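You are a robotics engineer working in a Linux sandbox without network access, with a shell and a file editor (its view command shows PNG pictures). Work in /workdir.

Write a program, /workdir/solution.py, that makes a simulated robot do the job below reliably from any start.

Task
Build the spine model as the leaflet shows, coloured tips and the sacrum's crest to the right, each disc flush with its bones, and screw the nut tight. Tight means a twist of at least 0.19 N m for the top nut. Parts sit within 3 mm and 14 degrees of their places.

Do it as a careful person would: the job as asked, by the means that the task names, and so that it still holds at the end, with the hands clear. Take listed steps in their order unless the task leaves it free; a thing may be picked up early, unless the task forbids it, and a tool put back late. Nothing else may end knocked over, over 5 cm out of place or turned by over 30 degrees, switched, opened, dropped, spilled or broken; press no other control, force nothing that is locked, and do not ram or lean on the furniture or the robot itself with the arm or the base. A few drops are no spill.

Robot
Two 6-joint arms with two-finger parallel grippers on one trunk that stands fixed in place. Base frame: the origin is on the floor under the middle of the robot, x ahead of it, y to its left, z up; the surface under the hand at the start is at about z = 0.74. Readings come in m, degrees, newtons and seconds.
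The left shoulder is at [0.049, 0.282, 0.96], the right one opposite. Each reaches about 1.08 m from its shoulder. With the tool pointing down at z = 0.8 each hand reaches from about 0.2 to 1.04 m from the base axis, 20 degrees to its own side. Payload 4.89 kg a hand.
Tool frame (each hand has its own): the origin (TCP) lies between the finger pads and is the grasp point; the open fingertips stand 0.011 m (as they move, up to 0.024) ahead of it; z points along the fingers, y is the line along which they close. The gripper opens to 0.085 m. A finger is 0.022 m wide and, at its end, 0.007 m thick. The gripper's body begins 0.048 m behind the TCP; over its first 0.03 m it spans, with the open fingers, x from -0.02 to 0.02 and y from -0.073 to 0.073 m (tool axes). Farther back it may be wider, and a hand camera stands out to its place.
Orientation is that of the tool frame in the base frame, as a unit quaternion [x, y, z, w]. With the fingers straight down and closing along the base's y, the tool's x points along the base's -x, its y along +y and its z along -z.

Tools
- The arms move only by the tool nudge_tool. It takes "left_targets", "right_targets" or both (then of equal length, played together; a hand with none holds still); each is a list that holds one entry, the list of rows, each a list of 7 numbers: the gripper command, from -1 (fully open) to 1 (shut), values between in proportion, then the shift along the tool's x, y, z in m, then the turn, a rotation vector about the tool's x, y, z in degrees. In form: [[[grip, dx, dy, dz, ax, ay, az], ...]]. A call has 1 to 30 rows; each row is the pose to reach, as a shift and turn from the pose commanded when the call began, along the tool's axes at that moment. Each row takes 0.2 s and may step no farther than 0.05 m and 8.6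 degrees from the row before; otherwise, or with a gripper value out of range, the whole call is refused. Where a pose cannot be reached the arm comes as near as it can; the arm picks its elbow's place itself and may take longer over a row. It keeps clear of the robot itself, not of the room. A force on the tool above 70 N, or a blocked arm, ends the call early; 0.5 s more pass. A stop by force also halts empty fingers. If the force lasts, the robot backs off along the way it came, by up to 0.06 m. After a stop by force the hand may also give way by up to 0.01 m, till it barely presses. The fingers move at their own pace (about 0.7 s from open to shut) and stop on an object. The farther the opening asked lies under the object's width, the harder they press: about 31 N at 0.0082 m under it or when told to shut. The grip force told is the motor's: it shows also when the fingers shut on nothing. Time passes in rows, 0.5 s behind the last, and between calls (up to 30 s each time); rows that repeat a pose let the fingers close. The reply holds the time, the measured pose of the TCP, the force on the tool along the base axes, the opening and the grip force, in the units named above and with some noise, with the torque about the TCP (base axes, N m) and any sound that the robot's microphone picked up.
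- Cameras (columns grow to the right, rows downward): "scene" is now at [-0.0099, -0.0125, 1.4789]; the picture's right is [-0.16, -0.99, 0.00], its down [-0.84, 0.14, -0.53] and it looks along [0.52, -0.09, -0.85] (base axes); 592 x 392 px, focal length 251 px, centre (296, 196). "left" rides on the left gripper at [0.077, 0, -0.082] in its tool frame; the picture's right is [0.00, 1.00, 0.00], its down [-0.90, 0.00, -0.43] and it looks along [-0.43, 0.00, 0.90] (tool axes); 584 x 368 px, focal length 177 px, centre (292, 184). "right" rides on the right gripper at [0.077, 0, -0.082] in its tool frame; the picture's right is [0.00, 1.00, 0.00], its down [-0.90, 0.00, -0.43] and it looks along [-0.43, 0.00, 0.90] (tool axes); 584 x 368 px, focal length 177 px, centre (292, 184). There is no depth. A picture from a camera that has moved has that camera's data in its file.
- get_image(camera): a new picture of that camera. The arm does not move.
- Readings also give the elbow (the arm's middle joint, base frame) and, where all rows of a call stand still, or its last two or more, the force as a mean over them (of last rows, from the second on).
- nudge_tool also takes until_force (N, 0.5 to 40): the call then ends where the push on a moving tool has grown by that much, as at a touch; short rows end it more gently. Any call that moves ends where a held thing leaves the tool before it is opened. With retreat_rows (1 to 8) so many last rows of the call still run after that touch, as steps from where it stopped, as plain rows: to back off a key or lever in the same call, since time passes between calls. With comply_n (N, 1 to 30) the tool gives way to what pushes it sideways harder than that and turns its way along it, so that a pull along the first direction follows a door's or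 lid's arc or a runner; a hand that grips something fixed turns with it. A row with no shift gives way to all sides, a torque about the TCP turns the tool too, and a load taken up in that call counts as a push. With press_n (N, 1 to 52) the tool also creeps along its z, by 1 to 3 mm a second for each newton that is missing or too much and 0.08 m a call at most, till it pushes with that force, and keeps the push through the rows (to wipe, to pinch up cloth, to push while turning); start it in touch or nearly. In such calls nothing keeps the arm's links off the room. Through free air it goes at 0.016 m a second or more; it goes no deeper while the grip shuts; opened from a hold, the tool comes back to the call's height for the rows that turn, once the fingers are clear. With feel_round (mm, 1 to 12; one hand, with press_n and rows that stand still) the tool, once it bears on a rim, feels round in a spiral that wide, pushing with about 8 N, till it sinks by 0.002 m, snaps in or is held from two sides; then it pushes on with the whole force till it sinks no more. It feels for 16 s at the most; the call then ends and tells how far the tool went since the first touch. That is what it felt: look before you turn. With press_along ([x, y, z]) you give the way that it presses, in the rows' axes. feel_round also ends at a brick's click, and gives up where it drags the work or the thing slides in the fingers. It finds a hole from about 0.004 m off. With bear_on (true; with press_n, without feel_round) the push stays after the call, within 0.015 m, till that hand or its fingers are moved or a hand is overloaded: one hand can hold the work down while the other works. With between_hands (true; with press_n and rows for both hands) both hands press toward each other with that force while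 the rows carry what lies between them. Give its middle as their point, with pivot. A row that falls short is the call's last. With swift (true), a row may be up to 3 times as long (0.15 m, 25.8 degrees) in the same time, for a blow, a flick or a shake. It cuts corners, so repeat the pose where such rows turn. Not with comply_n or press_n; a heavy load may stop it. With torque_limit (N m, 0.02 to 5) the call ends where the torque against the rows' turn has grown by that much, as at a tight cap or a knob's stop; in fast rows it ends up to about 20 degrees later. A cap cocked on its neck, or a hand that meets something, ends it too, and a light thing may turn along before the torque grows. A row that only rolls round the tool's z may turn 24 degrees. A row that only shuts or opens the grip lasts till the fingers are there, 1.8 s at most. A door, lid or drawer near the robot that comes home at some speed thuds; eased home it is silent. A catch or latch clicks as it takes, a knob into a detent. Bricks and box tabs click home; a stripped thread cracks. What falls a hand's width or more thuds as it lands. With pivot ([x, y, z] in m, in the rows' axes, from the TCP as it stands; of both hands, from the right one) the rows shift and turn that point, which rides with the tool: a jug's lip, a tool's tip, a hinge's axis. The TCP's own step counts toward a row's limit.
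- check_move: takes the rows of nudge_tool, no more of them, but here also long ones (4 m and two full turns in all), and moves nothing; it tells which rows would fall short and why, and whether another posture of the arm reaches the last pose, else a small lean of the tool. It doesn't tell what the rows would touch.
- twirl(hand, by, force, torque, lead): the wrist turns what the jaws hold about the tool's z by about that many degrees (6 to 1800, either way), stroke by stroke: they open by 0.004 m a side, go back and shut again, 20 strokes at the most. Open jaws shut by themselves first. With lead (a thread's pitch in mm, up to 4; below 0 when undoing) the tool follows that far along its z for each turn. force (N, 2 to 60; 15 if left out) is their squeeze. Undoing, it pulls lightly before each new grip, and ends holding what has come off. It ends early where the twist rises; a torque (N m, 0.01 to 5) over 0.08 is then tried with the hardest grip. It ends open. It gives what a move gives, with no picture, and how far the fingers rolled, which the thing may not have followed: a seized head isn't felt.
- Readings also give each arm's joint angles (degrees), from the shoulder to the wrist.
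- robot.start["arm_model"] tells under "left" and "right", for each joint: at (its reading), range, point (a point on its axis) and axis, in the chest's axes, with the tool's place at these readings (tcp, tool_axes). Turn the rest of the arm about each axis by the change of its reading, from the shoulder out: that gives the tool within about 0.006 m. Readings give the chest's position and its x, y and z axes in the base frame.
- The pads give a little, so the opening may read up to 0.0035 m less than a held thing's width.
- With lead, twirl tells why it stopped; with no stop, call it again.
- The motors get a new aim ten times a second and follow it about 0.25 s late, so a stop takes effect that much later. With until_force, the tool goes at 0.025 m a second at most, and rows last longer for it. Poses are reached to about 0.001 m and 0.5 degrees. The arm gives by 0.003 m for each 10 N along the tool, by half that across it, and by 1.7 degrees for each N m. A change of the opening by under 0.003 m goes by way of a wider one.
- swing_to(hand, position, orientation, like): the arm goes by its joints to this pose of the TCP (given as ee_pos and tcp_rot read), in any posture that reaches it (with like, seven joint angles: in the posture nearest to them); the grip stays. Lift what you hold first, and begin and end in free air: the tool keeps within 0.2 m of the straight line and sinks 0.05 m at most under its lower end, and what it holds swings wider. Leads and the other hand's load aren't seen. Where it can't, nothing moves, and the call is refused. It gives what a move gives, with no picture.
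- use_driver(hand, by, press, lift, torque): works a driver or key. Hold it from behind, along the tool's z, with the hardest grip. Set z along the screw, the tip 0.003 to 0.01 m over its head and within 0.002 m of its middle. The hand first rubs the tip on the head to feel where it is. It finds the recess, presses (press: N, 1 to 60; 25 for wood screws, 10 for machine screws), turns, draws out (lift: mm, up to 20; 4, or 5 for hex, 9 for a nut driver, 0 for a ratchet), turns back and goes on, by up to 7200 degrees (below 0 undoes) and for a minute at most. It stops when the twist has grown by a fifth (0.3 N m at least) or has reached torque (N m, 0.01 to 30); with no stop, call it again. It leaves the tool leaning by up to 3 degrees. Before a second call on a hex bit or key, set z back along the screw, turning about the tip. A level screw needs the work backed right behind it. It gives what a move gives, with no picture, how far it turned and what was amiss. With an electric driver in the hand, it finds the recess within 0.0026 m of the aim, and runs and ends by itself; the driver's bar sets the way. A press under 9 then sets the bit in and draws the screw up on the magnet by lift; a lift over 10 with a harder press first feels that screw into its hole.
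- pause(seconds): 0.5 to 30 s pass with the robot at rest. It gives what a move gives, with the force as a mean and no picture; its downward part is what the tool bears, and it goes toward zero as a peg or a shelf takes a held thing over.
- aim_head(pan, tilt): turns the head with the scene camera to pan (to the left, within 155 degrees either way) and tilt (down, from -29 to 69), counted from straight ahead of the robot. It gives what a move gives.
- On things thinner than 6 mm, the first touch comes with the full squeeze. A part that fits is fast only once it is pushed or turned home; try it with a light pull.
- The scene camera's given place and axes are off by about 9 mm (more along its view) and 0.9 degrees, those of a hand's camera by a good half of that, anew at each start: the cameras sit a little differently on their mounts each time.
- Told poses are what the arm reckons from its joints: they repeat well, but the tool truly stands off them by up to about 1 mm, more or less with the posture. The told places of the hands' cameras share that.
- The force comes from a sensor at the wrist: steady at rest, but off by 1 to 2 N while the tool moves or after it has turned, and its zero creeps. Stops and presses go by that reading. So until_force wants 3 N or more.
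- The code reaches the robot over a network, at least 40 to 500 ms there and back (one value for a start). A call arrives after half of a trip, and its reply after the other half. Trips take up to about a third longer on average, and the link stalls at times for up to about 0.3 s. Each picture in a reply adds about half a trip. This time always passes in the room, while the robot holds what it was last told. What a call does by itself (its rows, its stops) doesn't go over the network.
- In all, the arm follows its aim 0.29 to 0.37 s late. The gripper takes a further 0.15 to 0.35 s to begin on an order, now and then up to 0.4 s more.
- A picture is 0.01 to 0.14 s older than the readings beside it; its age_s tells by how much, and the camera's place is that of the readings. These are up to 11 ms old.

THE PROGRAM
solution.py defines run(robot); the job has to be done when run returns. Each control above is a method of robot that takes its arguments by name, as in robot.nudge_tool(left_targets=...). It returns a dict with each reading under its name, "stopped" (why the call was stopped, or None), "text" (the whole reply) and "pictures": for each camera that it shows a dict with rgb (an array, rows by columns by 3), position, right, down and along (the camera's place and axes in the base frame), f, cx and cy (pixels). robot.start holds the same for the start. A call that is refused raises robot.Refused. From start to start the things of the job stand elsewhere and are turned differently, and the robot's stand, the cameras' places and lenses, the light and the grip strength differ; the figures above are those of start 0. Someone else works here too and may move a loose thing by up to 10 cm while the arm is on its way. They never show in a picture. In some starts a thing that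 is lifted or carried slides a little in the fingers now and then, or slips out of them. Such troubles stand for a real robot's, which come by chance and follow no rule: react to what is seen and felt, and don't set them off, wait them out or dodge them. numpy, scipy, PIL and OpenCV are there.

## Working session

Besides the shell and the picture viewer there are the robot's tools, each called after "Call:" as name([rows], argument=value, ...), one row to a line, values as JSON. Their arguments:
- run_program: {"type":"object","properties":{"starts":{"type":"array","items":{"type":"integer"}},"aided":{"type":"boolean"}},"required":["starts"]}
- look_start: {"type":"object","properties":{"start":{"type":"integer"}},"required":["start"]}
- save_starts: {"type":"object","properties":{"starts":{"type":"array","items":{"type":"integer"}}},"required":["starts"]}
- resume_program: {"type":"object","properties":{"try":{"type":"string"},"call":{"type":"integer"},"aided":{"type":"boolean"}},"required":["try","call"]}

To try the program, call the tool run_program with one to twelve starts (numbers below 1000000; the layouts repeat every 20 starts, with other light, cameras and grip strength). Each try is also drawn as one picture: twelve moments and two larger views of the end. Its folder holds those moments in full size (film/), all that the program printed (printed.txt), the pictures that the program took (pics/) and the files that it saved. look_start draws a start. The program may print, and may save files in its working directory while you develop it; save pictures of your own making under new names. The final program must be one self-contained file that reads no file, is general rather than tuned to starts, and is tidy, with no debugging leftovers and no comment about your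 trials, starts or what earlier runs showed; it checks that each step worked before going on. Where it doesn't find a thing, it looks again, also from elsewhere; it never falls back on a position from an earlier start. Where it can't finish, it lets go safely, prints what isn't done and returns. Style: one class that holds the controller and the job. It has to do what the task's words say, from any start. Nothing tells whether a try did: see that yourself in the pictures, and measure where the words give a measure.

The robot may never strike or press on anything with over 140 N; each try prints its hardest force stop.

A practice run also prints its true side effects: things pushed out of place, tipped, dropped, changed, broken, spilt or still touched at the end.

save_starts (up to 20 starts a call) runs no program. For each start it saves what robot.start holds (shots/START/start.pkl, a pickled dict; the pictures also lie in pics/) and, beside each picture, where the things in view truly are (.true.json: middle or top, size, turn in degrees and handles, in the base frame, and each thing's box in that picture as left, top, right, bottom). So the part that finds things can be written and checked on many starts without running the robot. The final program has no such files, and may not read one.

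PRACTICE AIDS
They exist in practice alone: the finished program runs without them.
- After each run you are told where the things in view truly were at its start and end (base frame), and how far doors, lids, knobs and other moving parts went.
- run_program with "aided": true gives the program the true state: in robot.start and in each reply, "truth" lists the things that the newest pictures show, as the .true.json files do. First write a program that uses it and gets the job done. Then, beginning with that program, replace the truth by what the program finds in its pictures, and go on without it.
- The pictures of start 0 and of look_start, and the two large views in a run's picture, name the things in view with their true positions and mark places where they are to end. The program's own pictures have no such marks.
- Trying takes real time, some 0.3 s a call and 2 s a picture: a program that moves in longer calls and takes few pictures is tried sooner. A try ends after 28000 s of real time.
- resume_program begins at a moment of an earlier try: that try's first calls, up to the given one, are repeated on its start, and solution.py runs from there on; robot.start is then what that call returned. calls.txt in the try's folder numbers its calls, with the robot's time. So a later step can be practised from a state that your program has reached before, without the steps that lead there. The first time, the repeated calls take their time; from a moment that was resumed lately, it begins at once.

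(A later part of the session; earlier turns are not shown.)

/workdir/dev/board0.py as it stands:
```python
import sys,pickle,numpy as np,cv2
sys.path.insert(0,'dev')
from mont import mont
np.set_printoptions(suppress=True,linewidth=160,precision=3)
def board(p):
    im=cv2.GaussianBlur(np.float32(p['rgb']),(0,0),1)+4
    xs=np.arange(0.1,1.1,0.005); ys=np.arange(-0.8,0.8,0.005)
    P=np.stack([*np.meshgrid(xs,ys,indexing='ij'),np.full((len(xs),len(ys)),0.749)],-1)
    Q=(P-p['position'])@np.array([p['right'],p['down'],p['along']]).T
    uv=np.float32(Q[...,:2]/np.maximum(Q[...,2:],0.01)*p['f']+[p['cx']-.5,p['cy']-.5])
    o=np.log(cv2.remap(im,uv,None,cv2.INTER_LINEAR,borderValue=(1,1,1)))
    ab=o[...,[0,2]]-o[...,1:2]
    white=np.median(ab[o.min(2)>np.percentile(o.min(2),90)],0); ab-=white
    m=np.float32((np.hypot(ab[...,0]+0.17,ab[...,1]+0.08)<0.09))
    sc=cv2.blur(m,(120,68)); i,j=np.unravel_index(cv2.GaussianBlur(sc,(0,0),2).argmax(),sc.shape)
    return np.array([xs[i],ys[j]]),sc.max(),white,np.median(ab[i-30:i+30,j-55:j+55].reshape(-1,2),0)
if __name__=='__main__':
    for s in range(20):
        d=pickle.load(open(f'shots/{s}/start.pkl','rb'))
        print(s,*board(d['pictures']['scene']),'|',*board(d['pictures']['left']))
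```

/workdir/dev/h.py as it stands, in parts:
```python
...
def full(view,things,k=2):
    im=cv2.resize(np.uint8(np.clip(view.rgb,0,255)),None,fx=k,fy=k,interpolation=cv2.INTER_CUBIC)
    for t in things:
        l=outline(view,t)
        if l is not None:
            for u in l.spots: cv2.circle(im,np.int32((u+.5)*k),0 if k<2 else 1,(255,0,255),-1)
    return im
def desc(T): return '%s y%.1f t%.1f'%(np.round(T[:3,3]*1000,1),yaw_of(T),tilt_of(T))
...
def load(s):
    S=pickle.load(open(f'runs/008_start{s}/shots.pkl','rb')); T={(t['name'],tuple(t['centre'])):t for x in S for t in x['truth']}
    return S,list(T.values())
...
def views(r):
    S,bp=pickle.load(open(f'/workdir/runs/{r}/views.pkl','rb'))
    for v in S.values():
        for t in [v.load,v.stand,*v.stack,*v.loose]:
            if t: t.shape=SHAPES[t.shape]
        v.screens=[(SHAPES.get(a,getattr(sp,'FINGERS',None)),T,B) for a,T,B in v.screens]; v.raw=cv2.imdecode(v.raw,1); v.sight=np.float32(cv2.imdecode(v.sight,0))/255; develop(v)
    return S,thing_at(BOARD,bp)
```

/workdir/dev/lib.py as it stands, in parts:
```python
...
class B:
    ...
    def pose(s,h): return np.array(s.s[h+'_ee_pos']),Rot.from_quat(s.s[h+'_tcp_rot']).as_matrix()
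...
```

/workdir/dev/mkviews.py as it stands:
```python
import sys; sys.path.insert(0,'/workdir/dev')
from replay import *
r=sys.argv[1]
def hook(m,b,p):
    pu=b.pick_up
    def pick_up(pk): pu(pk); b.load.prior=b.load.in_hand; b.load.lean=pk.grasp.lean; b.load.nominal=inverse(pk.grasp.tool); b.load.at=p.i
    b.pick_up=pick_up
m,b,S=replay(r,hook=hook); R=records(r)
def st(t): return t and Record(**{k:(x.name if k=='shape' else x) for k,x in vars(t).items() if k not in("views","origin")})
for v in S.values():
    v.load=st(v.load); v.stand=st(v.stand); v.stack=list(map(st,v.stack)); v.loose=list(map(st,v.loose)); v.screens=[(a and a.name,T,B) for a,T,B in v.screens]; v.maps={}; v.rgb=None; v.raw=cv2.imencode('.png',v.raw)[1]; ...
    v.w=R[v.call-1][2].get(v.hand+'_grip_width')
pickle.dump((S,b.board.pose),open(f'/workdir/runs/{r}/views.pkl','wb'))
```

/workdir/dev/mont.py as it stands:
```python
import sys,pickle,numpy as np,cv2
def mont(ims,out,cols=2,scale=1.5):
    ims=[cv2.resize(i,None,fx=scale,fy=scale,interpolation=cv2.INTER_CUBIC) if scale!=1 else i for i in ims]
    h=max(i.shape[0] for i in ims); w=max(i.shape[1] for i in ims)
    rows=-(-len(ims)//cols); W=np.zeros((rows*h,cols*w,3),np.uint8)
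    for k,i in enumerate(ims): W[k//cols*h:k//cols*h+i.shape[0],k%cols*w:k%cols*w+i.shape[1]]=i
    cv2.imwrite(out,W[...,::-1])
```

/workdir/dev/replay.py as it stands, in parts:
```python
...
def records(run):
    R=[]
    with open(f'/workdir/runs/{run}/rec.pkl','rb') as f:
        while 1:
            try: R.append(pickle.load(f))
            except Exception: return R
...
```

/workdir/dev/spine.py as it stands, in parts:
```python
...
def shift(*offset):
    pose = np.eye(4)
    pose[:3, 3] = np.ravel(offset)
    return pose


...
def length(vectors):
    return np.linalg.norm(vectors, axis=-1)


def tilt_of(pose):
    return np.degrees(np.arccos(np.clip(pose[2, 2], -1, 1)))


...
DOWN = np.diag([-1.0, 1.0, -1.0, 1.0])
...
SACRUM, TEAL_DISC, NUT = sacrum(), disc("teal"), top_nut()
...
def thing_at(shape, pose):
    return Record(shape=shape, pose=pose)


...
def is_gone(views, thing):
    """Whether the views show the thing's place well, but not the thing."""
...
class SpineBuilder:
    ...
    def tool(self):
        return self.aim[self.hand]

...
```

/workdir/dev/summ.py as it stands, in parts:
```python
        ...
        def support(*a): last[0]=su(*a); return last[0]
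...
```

```bash
cd /workdir/dev && export OMP_NUM_THREADS=1; cat > d2.py <<'E'
from h import *
ims=[]
S,board=views('019_start13')
for k,v in S.items():
    if 'pick_up' in v.who and k<200:
        G=[t for t in v.loose if is_gone([v],t)]; print(k,[(t.shape.name,support([v],t)) for t in G])
        if G and k>70 and len(ims)<1: ims.append(full(v,G,1))
S,board=views('019_start19')
for k,v in S.items():
    if 'pick_up' in v.who:
        G=[t for t in v.loose if is_gone([v],t)]
        if G: print(k,[(t.shape.name,desc(t.pose),support([v],t)) for t in G],[t['centre'] for t in v.truth if 'nut' in t['name']]); ims.append(full(v,G,1))
S,board=views('019_start11'); v=S[74]; ims.append(full(v,[thing_at(SACRUM,v.tool@v.load.in_hand)],1)); print([(t['centre'],t['yaw'],t['tilt']) for t in v.truth if 'sacrum' in t['name']],v.w)
S,board=views('019_start17'); 
for k in (338,342): v=S[k]; ims.append(full(v,[v.stand],1)); print(support([v],v.stand))
mont(ims,'/tmp/m.png',2,1)
E
python d2.py; python replay.py 019_start11 66 80; python replay.py 019_start1 476 490;  python replay.py 019_start1 564 574
```

```text
62 []
66 [('sacrum', (np.float64(0.0791261895775787), 230))]
123 [('green vertebra', (np.float64(0.030934583994307558), 72))]
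182 [('green vertebra', (np.float64(0.04584390070454841), 72))]
312 [('top nut', '[633.5 -14.8 749.2] y-140.8 t0.0', (np.float64(0.14480009964389645), 58))] [[0.628, -0.022, 0.756]]
[([0.727, 0.222, 0.762], 67.0, 84)] 0.0
(np.float64(0.26123913373057006), 68)
(np.float64(0.22499653273985007), 68)
66 109.2 l pick_up>look>rest [602.2 123.3 862.9] F [4.2, 5.1, 1.5] w 0.0684   
67 get_image pick_up>look 
68 112.1 l pick_up>glide [603.4 124.4 838.7] F [4.0, 5.3, 1.5] w 0.0684   
69 115.0 l pick_up>glide [606.8 126.3 791.9] F [0.1, 0.2, 0.4] w 0.0684   
70 117.2 l pick_up>set_grip [607.  126.4 792.1] F [0.0, -0.2, 0.2] w 0.0481   
71 118.5 l pick_up>glide [606.  125.5 807.4] F [-1.0, 0.4, -1.8] w 0.0481   
72 120.0 l pick_up>glide [602.3 122.7 862.6] F [-0.1, 0.1, -1.0] w 0.0485   
73 121.2 l look>rest [602.4 122.8 861.9] F [0.1, -0.5, -0.7] w 0.0   
74 get_image look 
75 124.2 l make_safe>let_go>set_grip [602.4 122.8 861.9] F [-0.1, 0.2, -1.0] w 0.03   
76 125.7 l make_safe>rise>glide [602.4 122.8 932.1] F [0.1, 0.4, -0.5] w 0.03   
77 check_move find>look_round>look_from>travel>reaches 
78 128.7 l find>look_round>look_from>travel [ 543.   175.  1073.7] F [-3.2, -4.4, -1.8] w 0.0851   
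79 129.9 l find>look_round>look_from>look>rest [ 543.1  175.  1073.6] F [-3.6, -4.5, -2.1] w 0.0851   
476 get_image thread>line_up>look 
477 740.1 l thread>line_up>glide [ 608.6  -63.6 1064.7] F [-4.4, -1.8, 0.2] w 0.0332   
478 741.8 l thread>line_up>glide [ 608.9  -63.8 1051.4] F [-0.5, 0.1, 0.5] w 0.0332   
479 745.2 l thread>feel_past>dip [ 609.2  -63.8 1038.9] F [0.4, -0.1, -0.1] w 0.0332   
480 746.7 l thread>glide [ 609.3  -63.7 1033. ] F [0.2, 0.2, -0.4] w 0.0332   
481 749.4 l thread>feel_past>dip [ 609.9  -63.8 1027.8] F [1.0, -0.1, 1.3] w 0.0332 stopped in row 10 (left hand): the force on the tool changed by as much as was asked; the commanded pose now l  
482 751.8 l thread>feel_past>dip [ 608.7  -63.3 1028. ] F [2.4, -0.2, -0.2] w 0.0332 stopped in row 9 (left hand): the force on the tool changed by as much as was asked; the commanded pose now li  
483 754.4 l thread>feel_past>dip [ 608.2  -64.3 1028.4] F [3.1, -0.6, 0.4] w 0.0332 stopped in row 10 (left hand): the force on the tool changed by as much as was asked; the commanded pose now l  
484 756.9 l thread>feel_past>dip [ 608.8  -64.7 1028.2] F [3.7, -1.1, 0.6] w 0.0332 stopped in row 10 (left hand): the force on the tool changed by as much as was asked; the commanded pose now l  
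485 759.4 l thread>feel_past>dip [ 608.3  -63.  1028.6] F [3.5, -0.4, 0.2] w 0.0332 stopped in row 10 (left hand): the force on the tool changed by as much as was asked; the commanded pose now l  
486 761.9 l thread>feel_past>dip [ 608.   -65.1 1028.3] F [3.3, -0.3, 0.7] w 0.0332 stopped in row 9 (left hand): the force on the tool changed by as much as was asked; the commanded pose now li  
487 764.5 l thread>feel_past>dip [ 609.   -63.9 1028.2] F [3.0, -0.4, 0.4] w 0.0332 stopped in row 10 (left hand): the force on the tool changed by as much as was asked; the commanded pose now l  
488 767.2 l thread>feel_past>dip [ 608.   -63.4 1028.6] F [2.9, -0.5, 0.5] w 0.0332 stopped in row 10 (left hand): the force on the tool changed by as much as was asked; the commanded pose now l  
489 769.7 l thread>feel_past>dip [ 608.6  -64.9 1028.4] F [3.3, -0.1, 0.6] w 0.0332 stopped in row 10 (left hand): the force on the tool changed by as much as was asked; the commanded pose now l  
564 930.2 l thread>feel_past>dip [ 607.5  -62.6 1029.5] F [0.6, -0.9, 0.7] w 0.0328 stopped in row 11 (left hand): the force on the tool changed by as much as was asked; the commanded pose now l  
565 932.6 l thread>feel_past>dip [ 606.5  -64.1 1030.1] F [2.5, -0.6, 1.2] w 0.0328 stopped in row 9 (left hand): the force on the tool changed by as much as was asked; the commanded pose now li  
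566 935.5 l thread>feel_past>dip [ 607.9  -64.1 1029. ] F [0.6, -0.3, 0.6] w 0.0328 stopped in row 11 (left hand): the force on the tool changed by as much as was asked; the commanded pose now l  
567 937.8 l thread>lift_off_rod>glide [ 607.7  -63.9 1066.4] F [0.0, 0.0, -0.4] w 0.0328   
568 938.7 l make_safe>lift_off_rod>glide [ 607.7  -63.9 1066.5] F [0.0, 0.1, -0.3] w 0.0328   
569 check_move make_safe>put_down>travel>reaches 
570 945.4 l make_safe>put_down>travel [493.8 200.7 953.3] F [7.6, 2.3, -1.5] w 0.0328   
571 946.9 l make_safe>put_down>travel [494.  200.5 848.8] F [7.1, 2.4, -1.6] w 0.0328   
572 950.0 l make_safe>put_down>glide [494.5 200.6 817.8] F [-0.2, 0.1, 0.0] w 0.0 stopped in row 13 (left hand): the held thing left the tool; the commanded pose is now the measured one  
573 951.5 l make_safe>let_go>set_grip [494.5 200.7 818. ] F [0.1, 0.0, 0.0] w 0.03   
```

View /tmp/m.png

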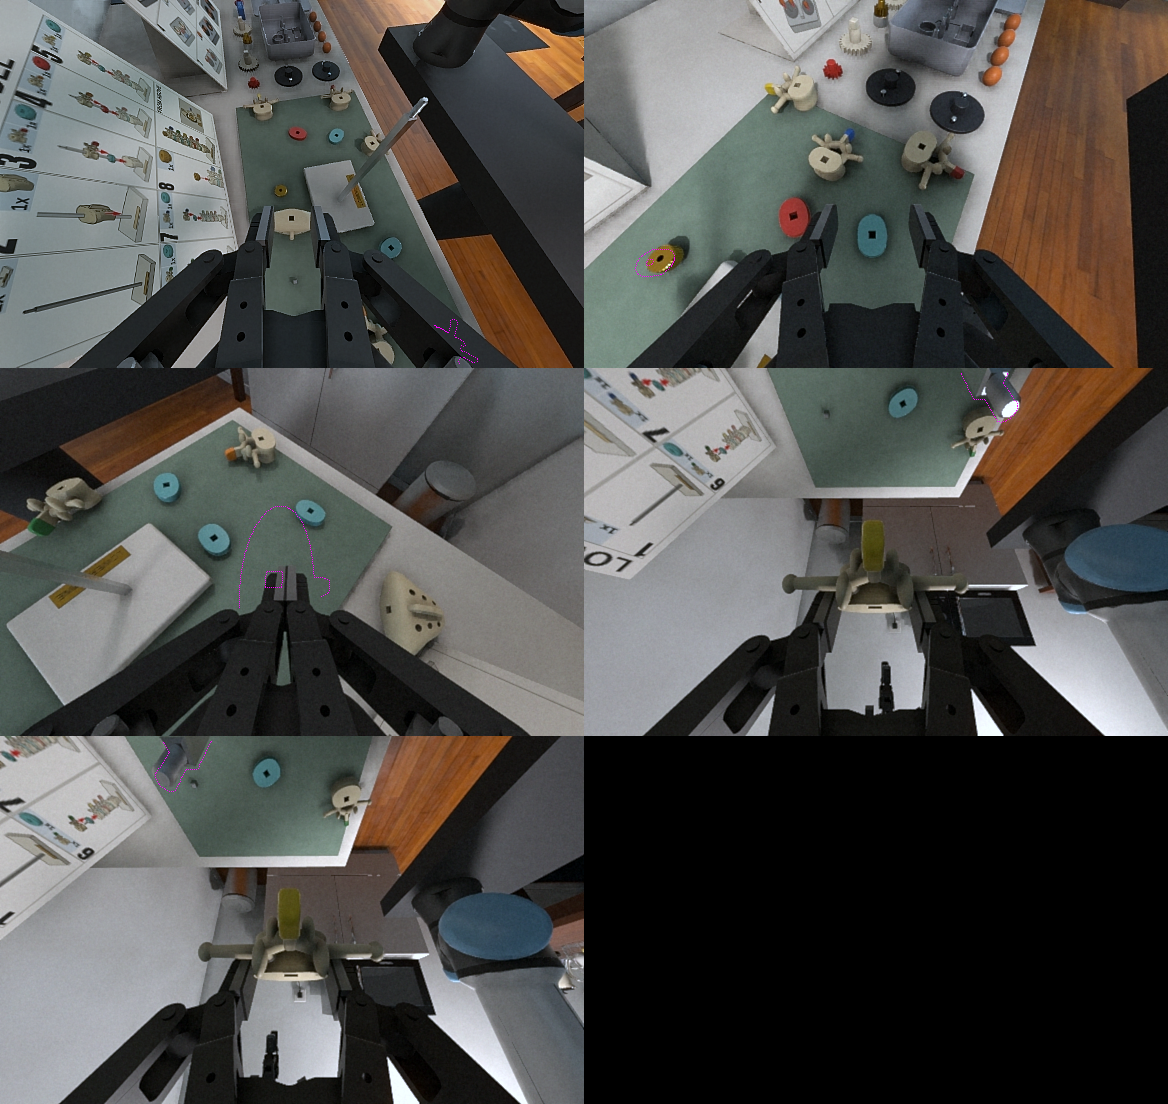

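```bash
cd /workdir/dev && export OMP_NUM_THREADS=1; python mkviews.py 019_start10 & python mkviews.py 019_start8; wait; cat > d3.py <<'E'
from h import *
ims=[]
for r,ks in [('019_start1',(452,567)),('019_start10',(407,500)),('019_start11',(354,420))]:
    S,board=views(r); K=[k for k in S if ks[0]<k<ks[1] and 'line_up' in S[k].who]
    for k in K:
        v=S[k]; P=v.tool@v.load.in_hand; t=min(v.truth,key=lambda t:length(t['centre']-P[:3,3])); st=[(x['centre'],x['yaw']) for x in v.truth if 'rod st' in x['name']]
        print(r,k,'lean %.0f'%tilt_of(v.tool@DOWN),desc(P@shift(0,0,.005)),t['centre'],t['yaw'],t['tilt'],'| stand',desc(v.stand.pose@shift(.012,0,0)),st)
    for k in K[2:4]: v=S[k]; ims.append(full(v,[thing_at(v.load.shape,v.tool@v.load.in_hand),v.stand],1))
mont(ims,'/tmp/m.png',2,1.3)
E
python d3.py; python replay.py 019_start10 428 512 | grep -v "get_im\|check_m" | cut -c1-125
```

```text
019_start1 472 lean 25 [ 680.6  -10.9 1043.4] y90.0 t0.3 [0.68, -0.011, 1.043] -91.0 3 | stand [614.3 -75.9 750. ] y-90.2 t0.0 [([0.615, -0.075, 0.884], -90.0)]
019_start1 476 lean 25 [ 680.4 -114.1 1042.7] y90.1 t0.1 [0.679, -0.114, 1.043] -91.0 3 | stand [614.3 -75.9 750. ] y-90.2 t0.0 [([0.615, -0.075, 0.884], -90.0)]
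019_start1 505 lean 25 [ 683.3 -111.5 1043.1] y92.8 t0.3 [0.682, -0.112, 1.044] -91.0 1 | stand [614.6 -75.2 750. ] y-90.2 t0.0 [([0.614, -0.075, 0.884], -90.0)]
019_start1 509 lean 25 [ 679.7   -7.3 1043.3] y92.8 t0.3 [0.678, -0.008, 1.044] -91.0 1 | stand [614.6 -75.2 750. ] y-90.2 t0.0 [([0.614, -0.075, 0.884], -90.0)]
019_start1 538 lean 25 [ 677.7 -117.  1043.5] y87.3 t0.2 [0.676, -0.117, 1.043] -95.0 1 | stand [613.9 -75.1 750. ] y-90.0 t0.0 [([0.614, -0.075, 0.884], -90.0)]
019_start1 542 lean 25 [ 681.4  -11.7 1043.2] y87.3 t0.2 [0.68, -0.012, 1.043] -95.0 1 | stand [613.9 -75.1 750. ] y-90.0 t0.0 [([0.614, -0.075, 0.884], -90.0)]
019_start10 426 lean 25 [ 479.1  -59.7 1042.2] y-89.4 t0.1 [0.479, -0.06, 1.042] 92.0 4 | stand [ 415.  -125.   749.5] y-89.5 t0.0 [([0.415, -0.125, 0.884], -90.0)]
019_start10 430 lean 25 [ 482.  -161.8 1042.9] y-89.4 t0.1 [0.482, -0.162, 1.043] 92.0 4 | stand [ 415.  -125.   749.5] y-89.5 t0.0 [([0.415, -0.125, 0.884], -90.0)]
019_start10 459 lean 25 [ 473.9  -56.  1042.3] y-86.8 t0.3 [0.473, -0.056, 1.043] 96.0 3 | stand [ 414.4 -125.   749.5] y-89.9 t0.0 [([0.414, -0.125, 0.884], -90.0)]
019_start10 463 lean 25 [ 484.8 -157.8 1042.8] y-86.8 t0.3 [0.484, -0.158, 1.043] 96.0 3 | stand [ 414.4 -125.   749.5] y-89.9 t0.0 [([0.414, -0.125, 0.884], -90.0)]
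019_start10 494 lean 25 [ 477.6  -62.3 1041.9] y-92.8 t0.2 [0.479, -0.062, 1.043] 91.0 3 | stand [ 413.8 -125.2  749.5] y-90.0 t0.0 [([0.415, -0.125, 0.884], -90.0)]
019_start10 498 lean 25 [ 478.6 -165.4 1042.9] y-93.1 t0.3 [0.479, -0.165, 1.044] 91.0 3 | stand [ 413.8 -125.2  749.5] y-90.0 t0.0 [([0.415, -0.125, 0.884], -90.0)]
019_start11 376 lean 51 [ 367.   -22.  1040.9] y-90.1 t0.0 [0.368, -0.042, 1.051] -90.0 0 | stand [464.9  25.8 749.7] y-89.7 t0.0 [([0.465, 0.025, 0.884], -90.0)]
019_start11 380 lean 51 [ 558.6  -23.5 1042.4] y-90.1 t0.0 [0.559, -0.043, 1.053] -90.0 0 | stand [464.9  25.8 749.7] y-89.7 t0.0 [([0.465, 0.025, 0.884], -90.0)]
019_start11 409 lean 51 [ 372.6  -28.8 1043.2] y-86.6 t0.2 [0.375, -0.05, 1.053] -85.0 0 | stand [464.3  25.1 749.7] y-89.7 t0.0 [([0.465, 0.024, 0.884], -90.0)]
019_start11 413 lean 51 [ 562.8  -16.8 1043.4] y-86.8 t0.2 [0.565, -0.038, 1.054] -85.0 0 | stand [464.3  25.1 749.7] y-89.7 t0.0 [([0.465, 0.024, 0.884], -90.0)]
428 652.2 r thread>line_up>travel [ 477.6 -162.1 1064. ] F [-1.2, -0.8, -0.5] w 0.0333   
429 653.3 r thread>line_up>look>rest [ 477.6 -162.  1064. ] F [-1.4, -0.7, -0.5] w 0.0333   
431 655.2 r thread>line_up>glide [ 408.7 -113.1 1063.8] F [-1.6, -1.0, -0.2] w 0.0333   
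432 657.0 r thread>line_up>glide [ 408.7 -113.1 1049.7] F [0.4, -0.2, -0.3] w 0.0333   
433 660.5 r thread>feel_past>dip [ 409.1 -113.  1037.9] F [0.0, 0.7, 0.7] w 0.0333   
434 662.1 r thread>glide [ 409.4 -112.9 1031.5] F [0.0, -0.6, -0.1] w 0.0333   
435 664.4 r thread>feel_past>dip [ 409.5 -112.7 1027.5] F [1.3, 0.6, 0.5] w 0.0333 stopped in row 9 (right hand): the force o
436 666.9 r thread>feel_past>dip [ 409.1 -113.1 1027.8] F [2.8, -0.5, 0.5] w 0.0333 stopped in row 9 (right hand): the force 
437 669.3 r thread>feel_past>dip [ 409.2 -112.8 1027.7] F [1.4, -0.3, 0.6] w 0.0333 stopped in row 9 (right hand): the force 
438 671.6 r thread>feel_past>dip [ 408.8 -112.3 1028. ] F [2.9, -0.6, 0.6] w 0.0333 stopped in row 9 (right hand): the force 
439 674.0 r thread>feel_past>dip [ 409.2 -113.6 1027.8] F [1.9, 0.7, 0.5] w 0.0333 stopped in row 9 (right hand): the force o
440 676.5 r thread>feel_past>dip [ 409.1 -112.5 1027.6] F [1.0, 0.4, 0.5] w 0.0333 stopped in row 9 (right hand): the force o
441 678.7 r thread>feel_past>dip [ 408.6 -113.  1027.9] F [3.3, 0.1, -0.7] w 0.0333 stopped in row 8 (right hand): the force 
442 681.1 r thread>feel_past>dip [ 409.5 -113.  1027.4] F [0.1, 0.9, 0.9] w 0.0333 stopped in row 9 (right hand): the force o
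443 683.5 r thread>feel_past>dip [ 408.9 -111.5 1027.5] F [1.6, 0.3, 0.1] w 0.0333 stopped in row 9 (right hand): the force o
444 685.7 r thread>feel_past>dip [ 408.8 -113.9 1028.3] F [2.9, 1.3, 0.4] w 0.0333 stopped in row 7 (right hand): the force o
445 688.4 r thread>feel_past>dip [ 410.3 -112.7 1026.5] F [1.2, 0.0, -1.1] w 0.0333 stopped in row 11 (right hand): the force
446 690.8 r thread>feel_past>dip [ 408.2 -112.7 1027.8] F [3.1, 0.2, -0.7] w 0.0333 stopped in row 9 (right hand): the force 
447 693.1 r thread>feel_past>dip [ 408.9 -113.7 1027.9] F [1.9, 0.8, 0.3] w 0.0333 stopped in row 8 (right hand): the force o
448 695.9 r thread>feel_past>dip [ 409.6 -111.5 1027.1] F [1.8, -0.5, 0.6] w 0.0333 stopped in row 10 (right hand): the force
449 698.0 r thread>feel_past>dip [ 407.7 -113.8 1028.3] F [2.0, 1.3, 0.4] w 0.0333 stopped in row 7 (right hand): the force o
450 701.5 r thread>feel_past>dip [ 410.1 -112.9 1021. ] F [0.9, 0.8, -0.2] w 0.0333 stopped in row 13 (right hand): the force
451 704.2 r thread>feel_past>dip [ 408.8 -111.9 1027.5] F [1.9, -0.3, -0.3] w 0.0333 stopped in row 9 (right hand): the force
452 706.5 r thread>feel_past>dip [ 408.9 -114.  1028.4] F [1.6, 0.6, -0.3] w 0.0333 stopped in row 9 (right hand): the force 
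453 709.0 r thread>feel_past>dip [ 409.7 -112.1 1026.9] F [0.8, 0.6, 0.5] w 0.0333 stopped in row 9 (right hand): the force o
454 711.3 r thread>feel_past>dip [ 408.7 -112.9 1027.6] F [2.9, -0.3, 0.4] w 0.0333 stopped in row 8 (right hand): the force 
455 713.7 r thread>lift_off_rod>glide [ 406.5 -112.7 1063.8] F [-0.1, -0.4, -0.8] w 0.0333   
457 716.5 r thread>line_up>travel [ 468.7  -55.9 1063.5] F [0.2, -0.1, 0.2] w 0.0333   
458 717.6 r thread>line_up>look>rest [ 468.7  -56.  1063.5] F [0.1, -0.4, 0.7] w 0.0333   
461 719.6 r thread>line_up>travel [ 479.6 -157.8 1064. ] F [-0.4, -0.5, 0.5] w 0.0333   
462 720.8 r thread>line_up>look>rest [ 479.6 -157.8 1064. ] F [-0.2, -0.1, 0.3] w 0.0333   
464 722.6 r thread>line_up>glide [ 407.3 -113.1 1063.6] F [0.7, -0.9, -0.1] w 0.0333   
465 724.4 r thread>line_up>glide [ 407.3 -113.1 1050.2] F [-0.9, 0.3, 0.4] w 0.0333   
466 727.3 r thread>feel_past>dip [ 408.  -112.9 1043.6] F [1.8, 1.1, 0.2] w 0.0333 stopped in row 11 (right hand): the force 
467 730.3 r thread>feel_past>dip [ 408.3 -113.9 1043. ] F [1.0, -0.6, 0.3] w 0.0333 stopped in row 12 (right hand): the force
468 733.8 r thread>feel_past>dip [ 409.4 -113.3 1038.2] F [-0.1, 0.4, 0.6] w 0.0333   
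469 735.4 r thread>glide [ 409.6 -113.4 1032.6] F [-0.1, 0.3, -0.1] w 0.0333   
470 738.1 r thread>feel_past>dip [ 409.8 -112.9 1027. ] F [0.9, 1.1, 0.5] w 0.0333 stopped in row 10 (right hand): the force 
471 740.7 r thread>feel_past>dip [ 409.5 -113.2 1027.3] F [0.5, 0.5, 0.9] w 0.0333 stopped in row 10 (right hand): the force 
472 743.3 r thread>feel_past>dip [ 410.7 -113.1 1027.3] F [-0.3, 1.4, 0.3] w 0.0333 stopped in row 10 (right hand): the force
473 746.0 r thread>feel_past>dip [ 410.1 -112.9 1025.9] F [-0.5, -0.4, -0.5] w 0.0333 stopped in row 11 (right hand): the for
474 747.1 r thread>feel_past>dip [ 410.2 -112.9 1026.6] F [-0.4, -0.4, 2.6] w 0.0333 stopped in row 2 (right hand): the force
475 749.2 r thread>feel_past>dip [ 410.8 -112.1 1027.6] F [-0.6, 1.0, -0.3] w 0.0333 stopped in row 7 (right hand): the force
476 751.9 r thread>feel_past>dip [ 409.8 -112.7 1027. ] F [1.2, 0.8, -0.1] w 0.0333 stopped in row 10 (right hand): the force
477 754.4 r thread>feel_past>dip [ 410.8 -113.4 1027.2] F [0.4, 1.3, 0.6] w 0.0333 stopped in row 10 (right hand): the force 
478 757.1 r thread>feel_past>dip [ 410.2 -112.3 1026.5] F [-0.6, 0.0, 0.5] w 0.0333 stopped in row 10 (right hand): the force
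479 759.6 r thread>feel_past>dip [ 410.  -114.  1027.9] F [0.3, 2.6, 0.2] w 0.0333 stopped in row 9 (right hand): the force o
480 762.1 r thread>feel_past>dip [ 410.8 -112.6 1027.5] F [-0.2, -0.1, -0.6] w 0.0333 stopped in row 9 (right hand): the forc
481 764.7 r thread>feel_past>dip [ 410.1 -112.6 1026.5] F [0.2, 0.1, 1.1] w 0.0333 stopped in row 10 (right hand): the force 
482 767.4 r thread>feel_past>dip [ 411.  -113.6 1027.4] F [0.0, 0.9, -0.4] w 0.0333 stopped in row 9 (right hand): the force 
483 769.6 r thread>feel_past>dip [ 410.8 -112.5 1027.5] F [-0.9, -0.1, 0.7] w 0.0333 stopped in row 8 (right hand): the force
484 772.2 r thread>feel_past>dip [ 409.6 -113.1 1027.1] F [0.8, 0.5, 0.5] w 0.0333 stopped in row 10 (right hand): the force 
485 774.6 r thread>feel_past>dip [ 411.7 -113.4 1027.8] F [-0.6, 0.6, 0.6] w 0.0333 stopped in row 9 (right hand): the force 
486 777.3 r thread>feel_past>dip [ 410.  -112.1 1026.7] F [0.2, -0.8, 0.4] w 0.0333 stopped in row 10 (right hand): the force
487 779.9 r thread>feel_past>dip [ 410.2 -113.4 1027.4] F [0.2, 1.3, 0.4] w 0.0333 stopped in row 10 (right hand): the force 
488 782.3 r thread>feel_past>dip [ 411.  -113.1 1027.4] F [-0.8, 0.0, 0.8] w 0.0333 stopped in row 9 (right hand): the force 
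489 785.1 r thread>feel_past>dip [ 409.7 -112.4 1026.8] F [0.5, -0.6, 0.5] w 0.0333 stopped in row 11 (right hand): the force
490 787.5 r thread>lift_off_rod>glide [ 408.6 -112.3 1064.2] F [-0.6, -0.8, -0.9] w 0.0333   
492 790.5 r thread>line_up>travel [ 474.4  -61.7 1063.4] F [0.3, -0.5, -0.4] w 0.0333   
493 791.6 r thread>line_up>look>rest [ 474.4  -61.7 1063.5] F [0.0, -0.6, -0.5] w 0.0333   
496 793.5 r thread>line_up>travel [ 475.4 -164.7 1064.6] F [-0.1, 0.1, -0.8] w 0.0333   
497 794.7 r thread>line_up>look>rest [ 475.4 -164.7 1064.5] F [-0.4, 0.1, -0.9] w 0.0333   
499 796.6 r thread>line_up>glide [ 408.2 -113.3 1063.9] F [-0.1, -0.5, -1.0] w 0.0333   
500 798.4 r thread>line_up>glide [ 408.3 -113.1 1050.2] F [-0.8, 0.0, 0.5] w 0.0333   
501 801.4 r thread>feel_past>dip [ 408.7 -112.8 1042.6] F [0.8, -0.1, -0.4] w 0.0333 stopped in row 12 (right hand): the forc
502 804.4 r thread>feel_past>dip [ 407.4 -113.8 1043.6] F [0.4, 0.5, 0.5] w 0.0333 stopped in row 12 (right hand): the force 
503 807.9 r thread>feel_past>dip [ 409.8 -113.  1038.5] F [0.4, -0.1, -0.5] w 0.0333   
504 809.5 r thread>glide [ 409.5 -112.9 1032.1] F [0.1, -0.1, 0.3] w 0.0333   
505 812.9 r thread>feel_past>dip [ 409.9 -112.7 1020.7] F [0.3, 0.4, -0.6] w 0.0333   
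506 814.7 r thread>glide [ 410.  -112.4  999.9] F [0.4, -0.2, 0.2] w 0.0333   
507 816.1 r thread>let_go>set_grip [ 409.9 -112.5 1000. ] F [0.2, -0.1, 0.3] w 0.046   
508 817.2 r thread>rest [ 409.9 -112.5 1000. ] F [0.3, -0.2, 0.1] w 0.046   
509 818.4 r check_seat>rise>glide [ 409.8 -112.7 1040.6] F [0.0, -0.1, -0.7] w 0.046   
511 821.4 r check_seat>look_from>travel [ 529.5 -112.6 1019.6] F [-0.5, 2.3, -1.0] w 0.0847   
```

View /tmp/m.png

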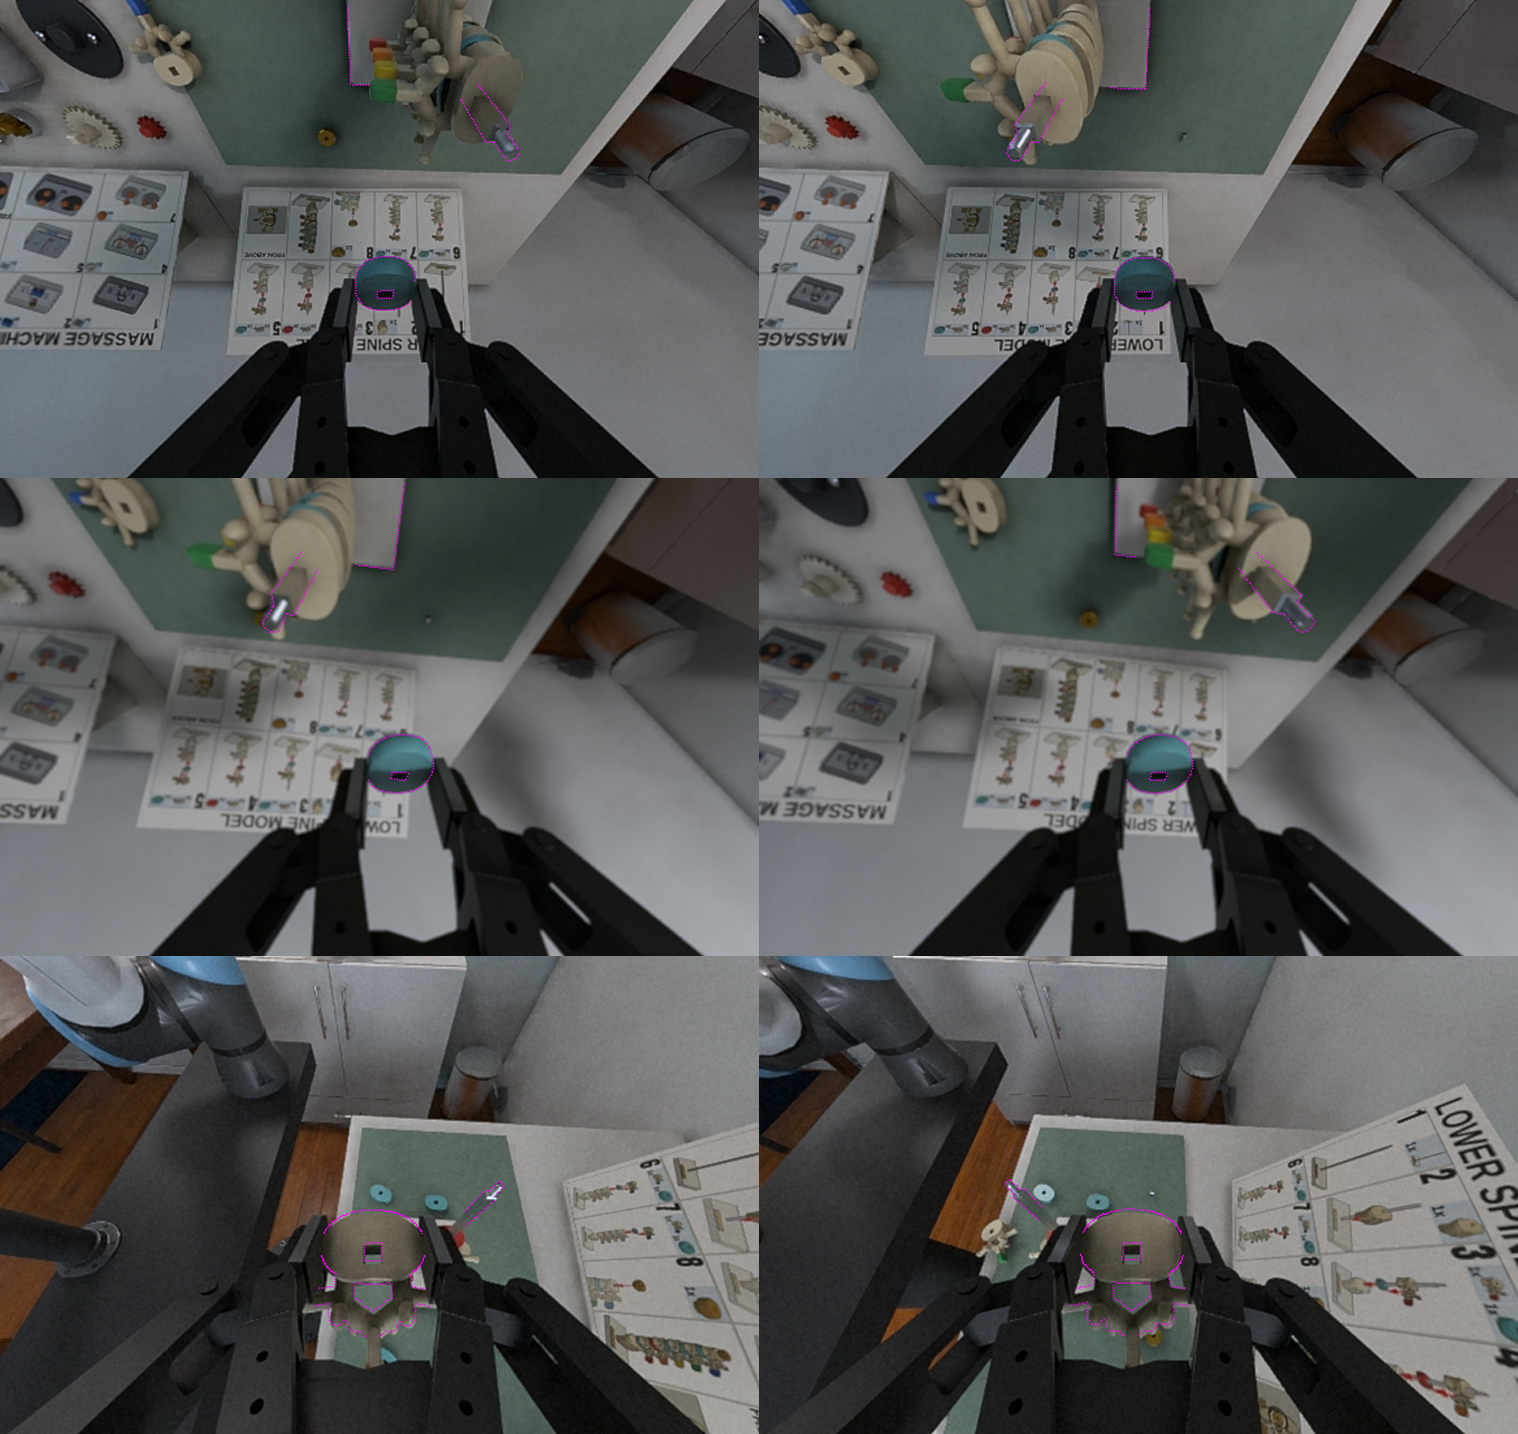

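```bash
cd /workdir/dev && export OMP_NUM_THREADS=1; cat > pk.py <<'E'
from replay import *
import glob,os
import matplotlib; 
E
cat > pk.py <<'E'
from replay import *
import glob,os
D=[]
for r in sorted(glob.glob('/workdir/runs/01[349]_*')):
    R=records(os.path.basename(r)); seq=[]; aim={}
    for i,(n,kw,o,who) in enumerate(R):
        if n!='nudge_tool': continue
        h=[k for k in kw if 'targets' in k][0].split('_')[0]
        if 'feel_past' in who and 'thread' in who:
            seq.append((np.array(o[h+'_ee_pos'])*1000,np.array(o[h+'_ft_force']),np.array(o[h+'_moment']),bool(o['stopped']),i))
        else:
            if len(seq)>1 and 'lift_off_rod' not in who and R[seq[0][4]-1][3][-5]!='line_up':
                print(os.path.basename(r),seq[0][4],' '.join('(%.1f,%.1f|%.1f,%.1f)'%(*(seq[-1][0]-s[0])[:2],*s[1][:2]) for s in seq[:6]))
                D+=[np.r_[(seq[-1][0]-s[0]),s[1]] for s in seq[:-1]]
            seq=[]
D=np.array(D); print(len(D))
for k in (0,1): print(np.corrcoef(D[:,k],D[:,3+k])[0,1],np.polyfit(D[:,3+k],D[:,k],1),D[:,k].std(),D[:,3+k].std())
X=np.r_[D[:,0],D[:,1]]; F=np.r_[D[:,3],D[:,4]]; X*=np.sign(F); F=abs(F)
for a in np.arange(0,4,.5): m=(F>=a)&(F<a+.5); print(a,m.sum(),X[m].mean().round(2),X[m].std().round(2))
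E
python pk.py
```

```text
013_start0 352 (0.3,0.0|1.4,0.2) (0.8,-0.2|0.9,-0.5) (1.0,0.3|2.9,0.0) (0.9,1.1|1.6,-0.2) (1.2,-0.7|3.2,-0.2) (1.3,1.2|2.8,-0.1)
013_start0 385 (0.6,0.8|1.3,-0.1) (0.9,-0.2|0.8,0.8) (1.3,-0.1|3.6,-1.1) (0.8,0.7|0.8,0.6) (1.4,-0.5|3.1,-0.1) (1.6,0.8|3.0,-1.1)
013_start0 418 (0.6,1.0|0.7,-0.2) (0.7,0.4|1.9,-0.3) (1.0,1.4|2.4,0.1) (0.6,0.6|1.2,-0.1) (0.9,0.1|0.5,-0.3) (1.3,1.6|3.3,0.4)
013_start14 88 (0.2,0.0|-2.3,0.9) (-0.8,-0.6|-2.6,0.0) (-0.9,-0.2|-1.7,0.2) (-0.3,-1.0|-0.7,-0.7) (-0.8,0.6|-1.4,-0.3) (-0.9,-1.2|-1.7,0.7)
013_start14 151 (-0.1,0.4|0.8,0.7) (1.2,0.8|1.1,-0.2) (0.8,0.6|0.7,0.6) (0.9,0.7|0.9,-0.1) (1.2,1.0|0.1,0.7) (0.2,0.3|0.7,2.0)
013_start14 205 (0.5,0.2|1.7,0.2) (0.9,0.0|0.5,0.4) (0.0,0.0|-0.6,-0.3)
013_start14 285 (-0.7,0.4|0.0,-0.5) (-0.2,-0.3|-0.9,0.5) (-0.2,-0.1|-2.3,-0.1) (0.0,0.0|0.0,-0.2)
013_start14 328 (0.5,-0.4|0.9,-0.6) (0.5,-0.4|0.0,0.4) (0.8,0.3|0.3,0.1) (-0.2,0.5|2.5,0.9) (0.2,-0.4|1.2,-0.4) (0.8,0.5|1.5,-0.3)
013_start14 411 (-0.2,0.0|-1.4,-0.9) (0.0,0.0|-0.1,-2.7)
013_start3 91 (0.6,0.2|0.6,-0.9) (0.6,0.1|0.6,-0.6) (0.0,-0.8|0.0,-1.6) (1.1,-0.6|0.4,-1.9) (-0.3,0.2|0.0,-1.6) (0.0,-1.0|0.5,-2.4)
013_start3 144 (-0.5,0.8|2.0,0.3) (0.0,0.0|3.0,0.3)
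013_start3 189 (-0.9,0.3|-0.3,1.1) (-0.1,0.3|0.1,0.7) (-1.2,0.8|-1.2,1.1) (0.0,0.0|0.3,2.8)
013_start3 232 (0.0,-0.8|-0.3,0.5) (-0.4,-0.9|-0.8,0.3) (0.0,0.0|-0.3,-0.5)
013_start3 309 (0.0,1.3|1.1,-0.1) (0.5,0.0|2.9,-0.3) (1.3,0.6|2.7,0.6) (1.1,1.0|1.7,0.0) (0.8,-0.8|1.0,-0.5) (1.4,2.1|1.6,0.4)
013_start3 366 (0.6,-0.1|0.5,-0.5) (0.0,0.0|0.2,-0.2)
013_start3 407 (0.3,0.6|1.5,0.2) (0.8,0.3|1.0,0.2) (1.2,0.0|2.5,-0.2) (1.0,1.5|0.8,-0.2) (0.8,0.3|0.9,0.3) (0.8,1.2|1.4,-0.1)
013_start3 459 (-0.2,-0.2|-0.1,0.0) (0.1,0.8|-0.2,0.7) (-1.3,0.9|0.8,0.3) (0.5,0.4|-0.1,1.2) (-0.8,1.2|-0.4,1.0) (-0.2,0.4|0.1,0.8)
013_start3 509 (0.3,0.4|-0.3,0.9) (1.3,1.0|0.1,0.3) (-0.3,0.6|0.1,0.5) (0.7,0.6|0.0,0.1) (1.0,1.2|-0.1,0.4) (0.0,0.0|-0.3,0.2)
013_start9 91 (0.4,1.0|0.9,0.3) (1.2,0.0|0.9,-1.4) (0.9,-0.4|0.5,-1.7) (0.5,-0.8|-0.1,-3.5) (1.3,0.4|0.2,0.1) (0.0,-0.8|0.0,-1.3)
013_start9 144 (-0.5,-0.1|-0.1,-1.1) (-0.7,-1.2|0.6,-1.8) (0.1,-0.7|-0.2,0.9) (-0.4,-0.3|-0.2,-1.1) (0.6,-1.2|0.5,-0.5) (0.0,0.0|1.3,0.9)
013_start9 187 (0.0,0.3|0.1,1.1) (0.0,0.6|0.0,-0.7) (-1.2,1.2|0.3,1.4) (0.0,0.0|-0.7,-1.1)
013_start9 268 (-0.9,-0.3|0.7,-0.3) (0.0,0.0|-0.4,0.0)
013_start9 343 (0.0,0.5|0.7,1.3) (0.4,0.4|1.1,-0.5) (0.0,0.3|0.6,0.8) (0.5,0.1|1.1,-0.3) (0.7,0.6|1.3,0.4) (0.0,0.0|-0.1,-0.4)
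013_start9 460 (-0.7,1.0|-0.6,0.2) (-0.5,0.8|-0.2,-0.7) (-0.5,0.6|0.1,0.9) (0.2,0.7|0.7,0.2) (-0.2,1.3|0.2,0.7) (-0.5,0.5|-0.5,0.3)
013_start9 506 (0.5,-0.7|0.3,0.8) (1.1,-0.1|0.4,0.0) (-0.1,-0.9|1.3,0.0) (1.4,-0.3|1.6,0.4) (0.9,-0.2|0.5,0.1) (0.5,-1.0|0.4,-1.1)
014_start15 167 (0.0,-0.5|-2.1,0.0) (-0.3,0.5|-0.8,0.5) (-0.7,-0.3|-0.6,-0.3) (-0.1,-0.2|-1.2,-0.1) (-0.8,0.5|-0.7,0.3) (-1.1,-1.1|-1.3,0.1)
014_start15 593 (0.4,-0.4|0.8,-0.5) (0.5,-0.5|0.1,-0.4) (-1.5,-1.1|-0.8,-1.5) (0.5,-0.6|0.5,-0.6) (-0.2,0.1|0.3,1.1) (-0.9,-1.3|-0.3,-0.3)
014_start15 762 (0.2,0.3|-0.6,-0.3) (0.0,0.0|0.2,0.8)
014_start16 110 (0.3,0.3|1.3,0.5) (0.7,0.8|0.1,0.6) (0.0,0.0|1.6,0.0)
014_start16 153 (-0.4,0.1|0.7,-0.3) (0.2,-0.2|1.3,0.3) (-0.1,-0.3|3.1,-0.3) (1.2,-0.4|0.2,-1.2) (-0.4,0.2|3.1,0.9) (-0.1,-0.1|1.8,-1.2)
014_start16 243 (-0.2,0.4|0.4,-0.2) (-0.7,0.7|-0.4,0.5) (-1.2,0.6|-0.4,-0.1) (-0.5,0.4|-0.6,0.1) (-0.5,-0.2|-2.7,0.1) (-1.0,1.2|0.0,1.3)
014_start16 482 (-0.4,0.6|-0.1,1.4) (-0.2,-0.7|0.2,-0.4) (0.0,0.0|0.1,0.5)
014_start16 523 (0.4,-0.3|-0.1,-0.7) (0.2,-0.2|-0.3,-0.4) (-0.1,-1.4|0.3,-1.5) (0.7,-1.4|-0.1,-0.4) (0.7,-0.3|0.5,-0.8) (-0.9,-1.7|0.0,-0.6)
014_start2 188 (0.7,-0.2|0.6,-0.3) (1.4,0.9|-0.6,1.3) (0.8,0.5|0.4,0.1) (1.6,0.5|0.8,0.7) (0.4,0.9|-0.3,1.0) (0.5,0.2|0.3,0.5)
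014_start7 88 (0.1,-0.5|0.9,-0.4) (1.2,-0.1|0.5,0.3) (0.1,-0.3|0.9,0.2) (1.4,-1.4|0.6,-0.6) (0.2,0.8|0.7,0.1) (0.4,-0.6|-0.6,-0.2)
014_start7 132 (-0.8,0.0|0.8,-0.9) (-0.6,-0.9|0.0,-1.6) (-0.6,-0.7|-0.6,-1.9) (0.6,-1.1|-0.3,-0.9) (-0.3,-0.2|0.7,-0.2) (-0.9,-1.2|-0.1,-1.7)
014_start7 305 (-0.2,0.2|2.8,0.4) (1.1,0.0|2.3,-0.6) (0.5,0.2|0.6,-0.3) (1.3,-1.2|2.6,-0.2) (1.4,1.0|0.3,0.4) (1.1,-0.6|0.4,-1.0)
014_start7 353 (0.0,-0.1|1.2,0.1) (0.7,-1.1|0.7,0.4) (0.0,0.0|0.2,-0.1)
014_start7 432 (0.5,-0.4|1.0,-0.2) (0.5,-0.3|1.1,-0.5) (0.6,0.0|0.0,-0.7) (1.1,-0.9|-0.1,-1.0) (0.0,0.0|-0.2,-2.2)
019_start1 93 (-0.9,-0.1|1.2,-0.4) (-0.8,0.4|-0.6,0.7) (-1.1,0.2|-1.5,-0.3) (-0.4,-0.6|-0.1,-0.4) (-1.2,1.1|-0.4,1.3) (-1.7,-1.3|-0.1,-0.5)
019_start1 138 (-0.2,-1.2|-0.2,-0.9) (-0.2,-1.0|-0.2,-0.5) (-0.2,-1.0|-0.3,-0.1) (-0.1,-1.0|-0.2,-0.2) (0.0,0.0|0.3,0.2)
019_start1 219 (-0.5,-0.4|0.2,-0.9) (0.3,-0.5|0.7,-0.2) (-0.7,-0.4|0.1,-0.7) (0.3,-0.7|0.8,0.6) (0.0,0.0|0.0,-0.2)
019_start1 288 (-0.7,-0.1|0.1,0.5) (0.0,0.0|0.2,-0.4)
019_start10 278 (0.2,-0.1|0.3,-0.6) (0.3,0.2|-0.3,-1.1) (-0.4,-0.3|-1.0,0.6) (0.3,-0.6|-0.1,-1.3) (0.0,0.0|-0.4,-0.1)
019_start10 390 (0.0,-0.6|-0.7,-0.1) (0.1,-0.3|-1.1,0.0) (-0.2,-0.5|-0.3,-0.2) (0.2,-0.2|-0.7,-0.8) (0.1,0.5|-2.2,0.7) (-1.2,-1.2|-0.6,-0.9)
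019_start11 157 (-0.1,-0.6|0.1,1.9) (-0.1,-0.9|-0.1,3.8) (-0.9,0.7|0.3,-0.5) (0.0,0.0|-0.1,0.5)
019_start11 418 (0.4,0.5|-0.4,1.7) (1.0,0.8|-0.3,0.2) (-0.7,1.0|-0.5,0.9) (0.4,0.7|1.0,0.0) (0.5,0.8|0.2,1.8) (-0.3,0.4|-0.6,-0.4)
019_start11 508 (-0.1,-1.0|-0.7,-0.4) (0.0,0.0|-0.3,0.1)
019_start17 88 (0.6,0.7|1.1,0.3) (1.1,1.1|1.4,-0.6) (0.5,0.9|0.2,0.6) (1.4,0.1|1.8,0.6) (1.6,1.5|0.9,0.3) (0.3,0.4|0.3,-0.8)
019_start17 137 (0.0,0.0|-0.6,-0.3) (0.5,0.1|1.3,-0.5) (-0.1,0.0|-0.2,-0.5) (1.4,-1.2|0.5,-0.4) (0.4,0.2|0.6,0.1) (-0.4,-0.5|-0.2,-1.0)
019_start17 303 (0.1,0.3|-0.2,-1.1) (0.5,0.2|0.9,-0.7) (0.6,0.0|0.5,-0.1) (1.1,-1.0|0.2,-1.3) (0.0,0.0|-0.5,-0.3)
019_start19 271 (-0.3,-0.3|0.1,-0.8) (1.2,0.3|-0.1,-2.0) (-1.3,-0.4|0.0,-0.4) (0.1,-1.1|0.4,-2.8) (0.4,-0.2|0.3,-0.7) (-1.0,-1.1|-0.6,-2.9)
019_start19 394 (0.2,0.1|-0.1,0.4) (0.0,0.0|-0.4,-0.1)
019_start19 436 (-1.0,-0.7|-0.1,-1.1) (0.0,0.0|0.1,0.1)
019_start19 513 (0.8,0.4|0.2,0.1) (1.0,-0.1|0.5,-0.8) (0.0,0.0|0.2,0.5)
019_start19 629 (0.1,0.2|1.2,-0.5) (1.2,0.9|1.1,0.4) (0.6,0.2|0.7,-0.1) (1.3,-0.1|2.9,-0.5) (1.1,0.7|1.1,0.3) (0.5,0.0|0.9,-0.4)
019_start19 754 (-0.1,-0.2|0.8,-0.1) (0.0,0.0|-0.4,-0.5)
019_start4 212 (-0.4,-0.1|-0.2,-0.7) (0.4,0.6|1.6,0.3) (-0.6,0.5|0.3,0.4) (0.0,0.0|-0.4,0.2)
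019_start5 247 (0.0,0.1|-0.6,-0.6) (0.9,-1.1|0.3,-0.7) (-1.0,-1.0|-0.2,-0.8) (0.7,-1.2|-0.8,-2.5) (0.5,-0.5|0.1,-3.1) (-0.7,-1.1|-0.2,-2.2)
019_start5 301 (-0.6,-0.4|-0.6,-0.5) (0.0,0.0|0.6,0.3)
019_start5 558 (0.1,0.7|-0.7,0.2) (0.0,0.0|0.0,0.2)
019_start8 126 (0.1,-0.5|-0.1,0.3) (-0.3,-1.3|-0.9,0.0) (0.0,0.0|0.0,-0.4)
019_start8 347 (0.0,-0.5|0.5,-0.9) (0.0,0.0|-0.3,0.3)
019_start8 385 (0.0,0.0|-0.1,-0.8) (-1.0,-0.2|0.3,0.0) (0.0,0.0|0.0,-0.1)
429
0.5809851522018544 [0.425 0.113] 0.8282974643407676 1.1314828420227518
0.5461883521362476 [0.483 0.107] 0.8112949720207232 0.9174699029776966
0.0 357 0.22 0.68
0.5 268 0.43 0.67
1.0 111 0.58 0.56
1.5 47 0.8 0.53
2.0 19 0.68 0.67
2.5 32 1.16 0.58
3.0 16 1.26 0.9
3.5 7 1.24 0.97
```

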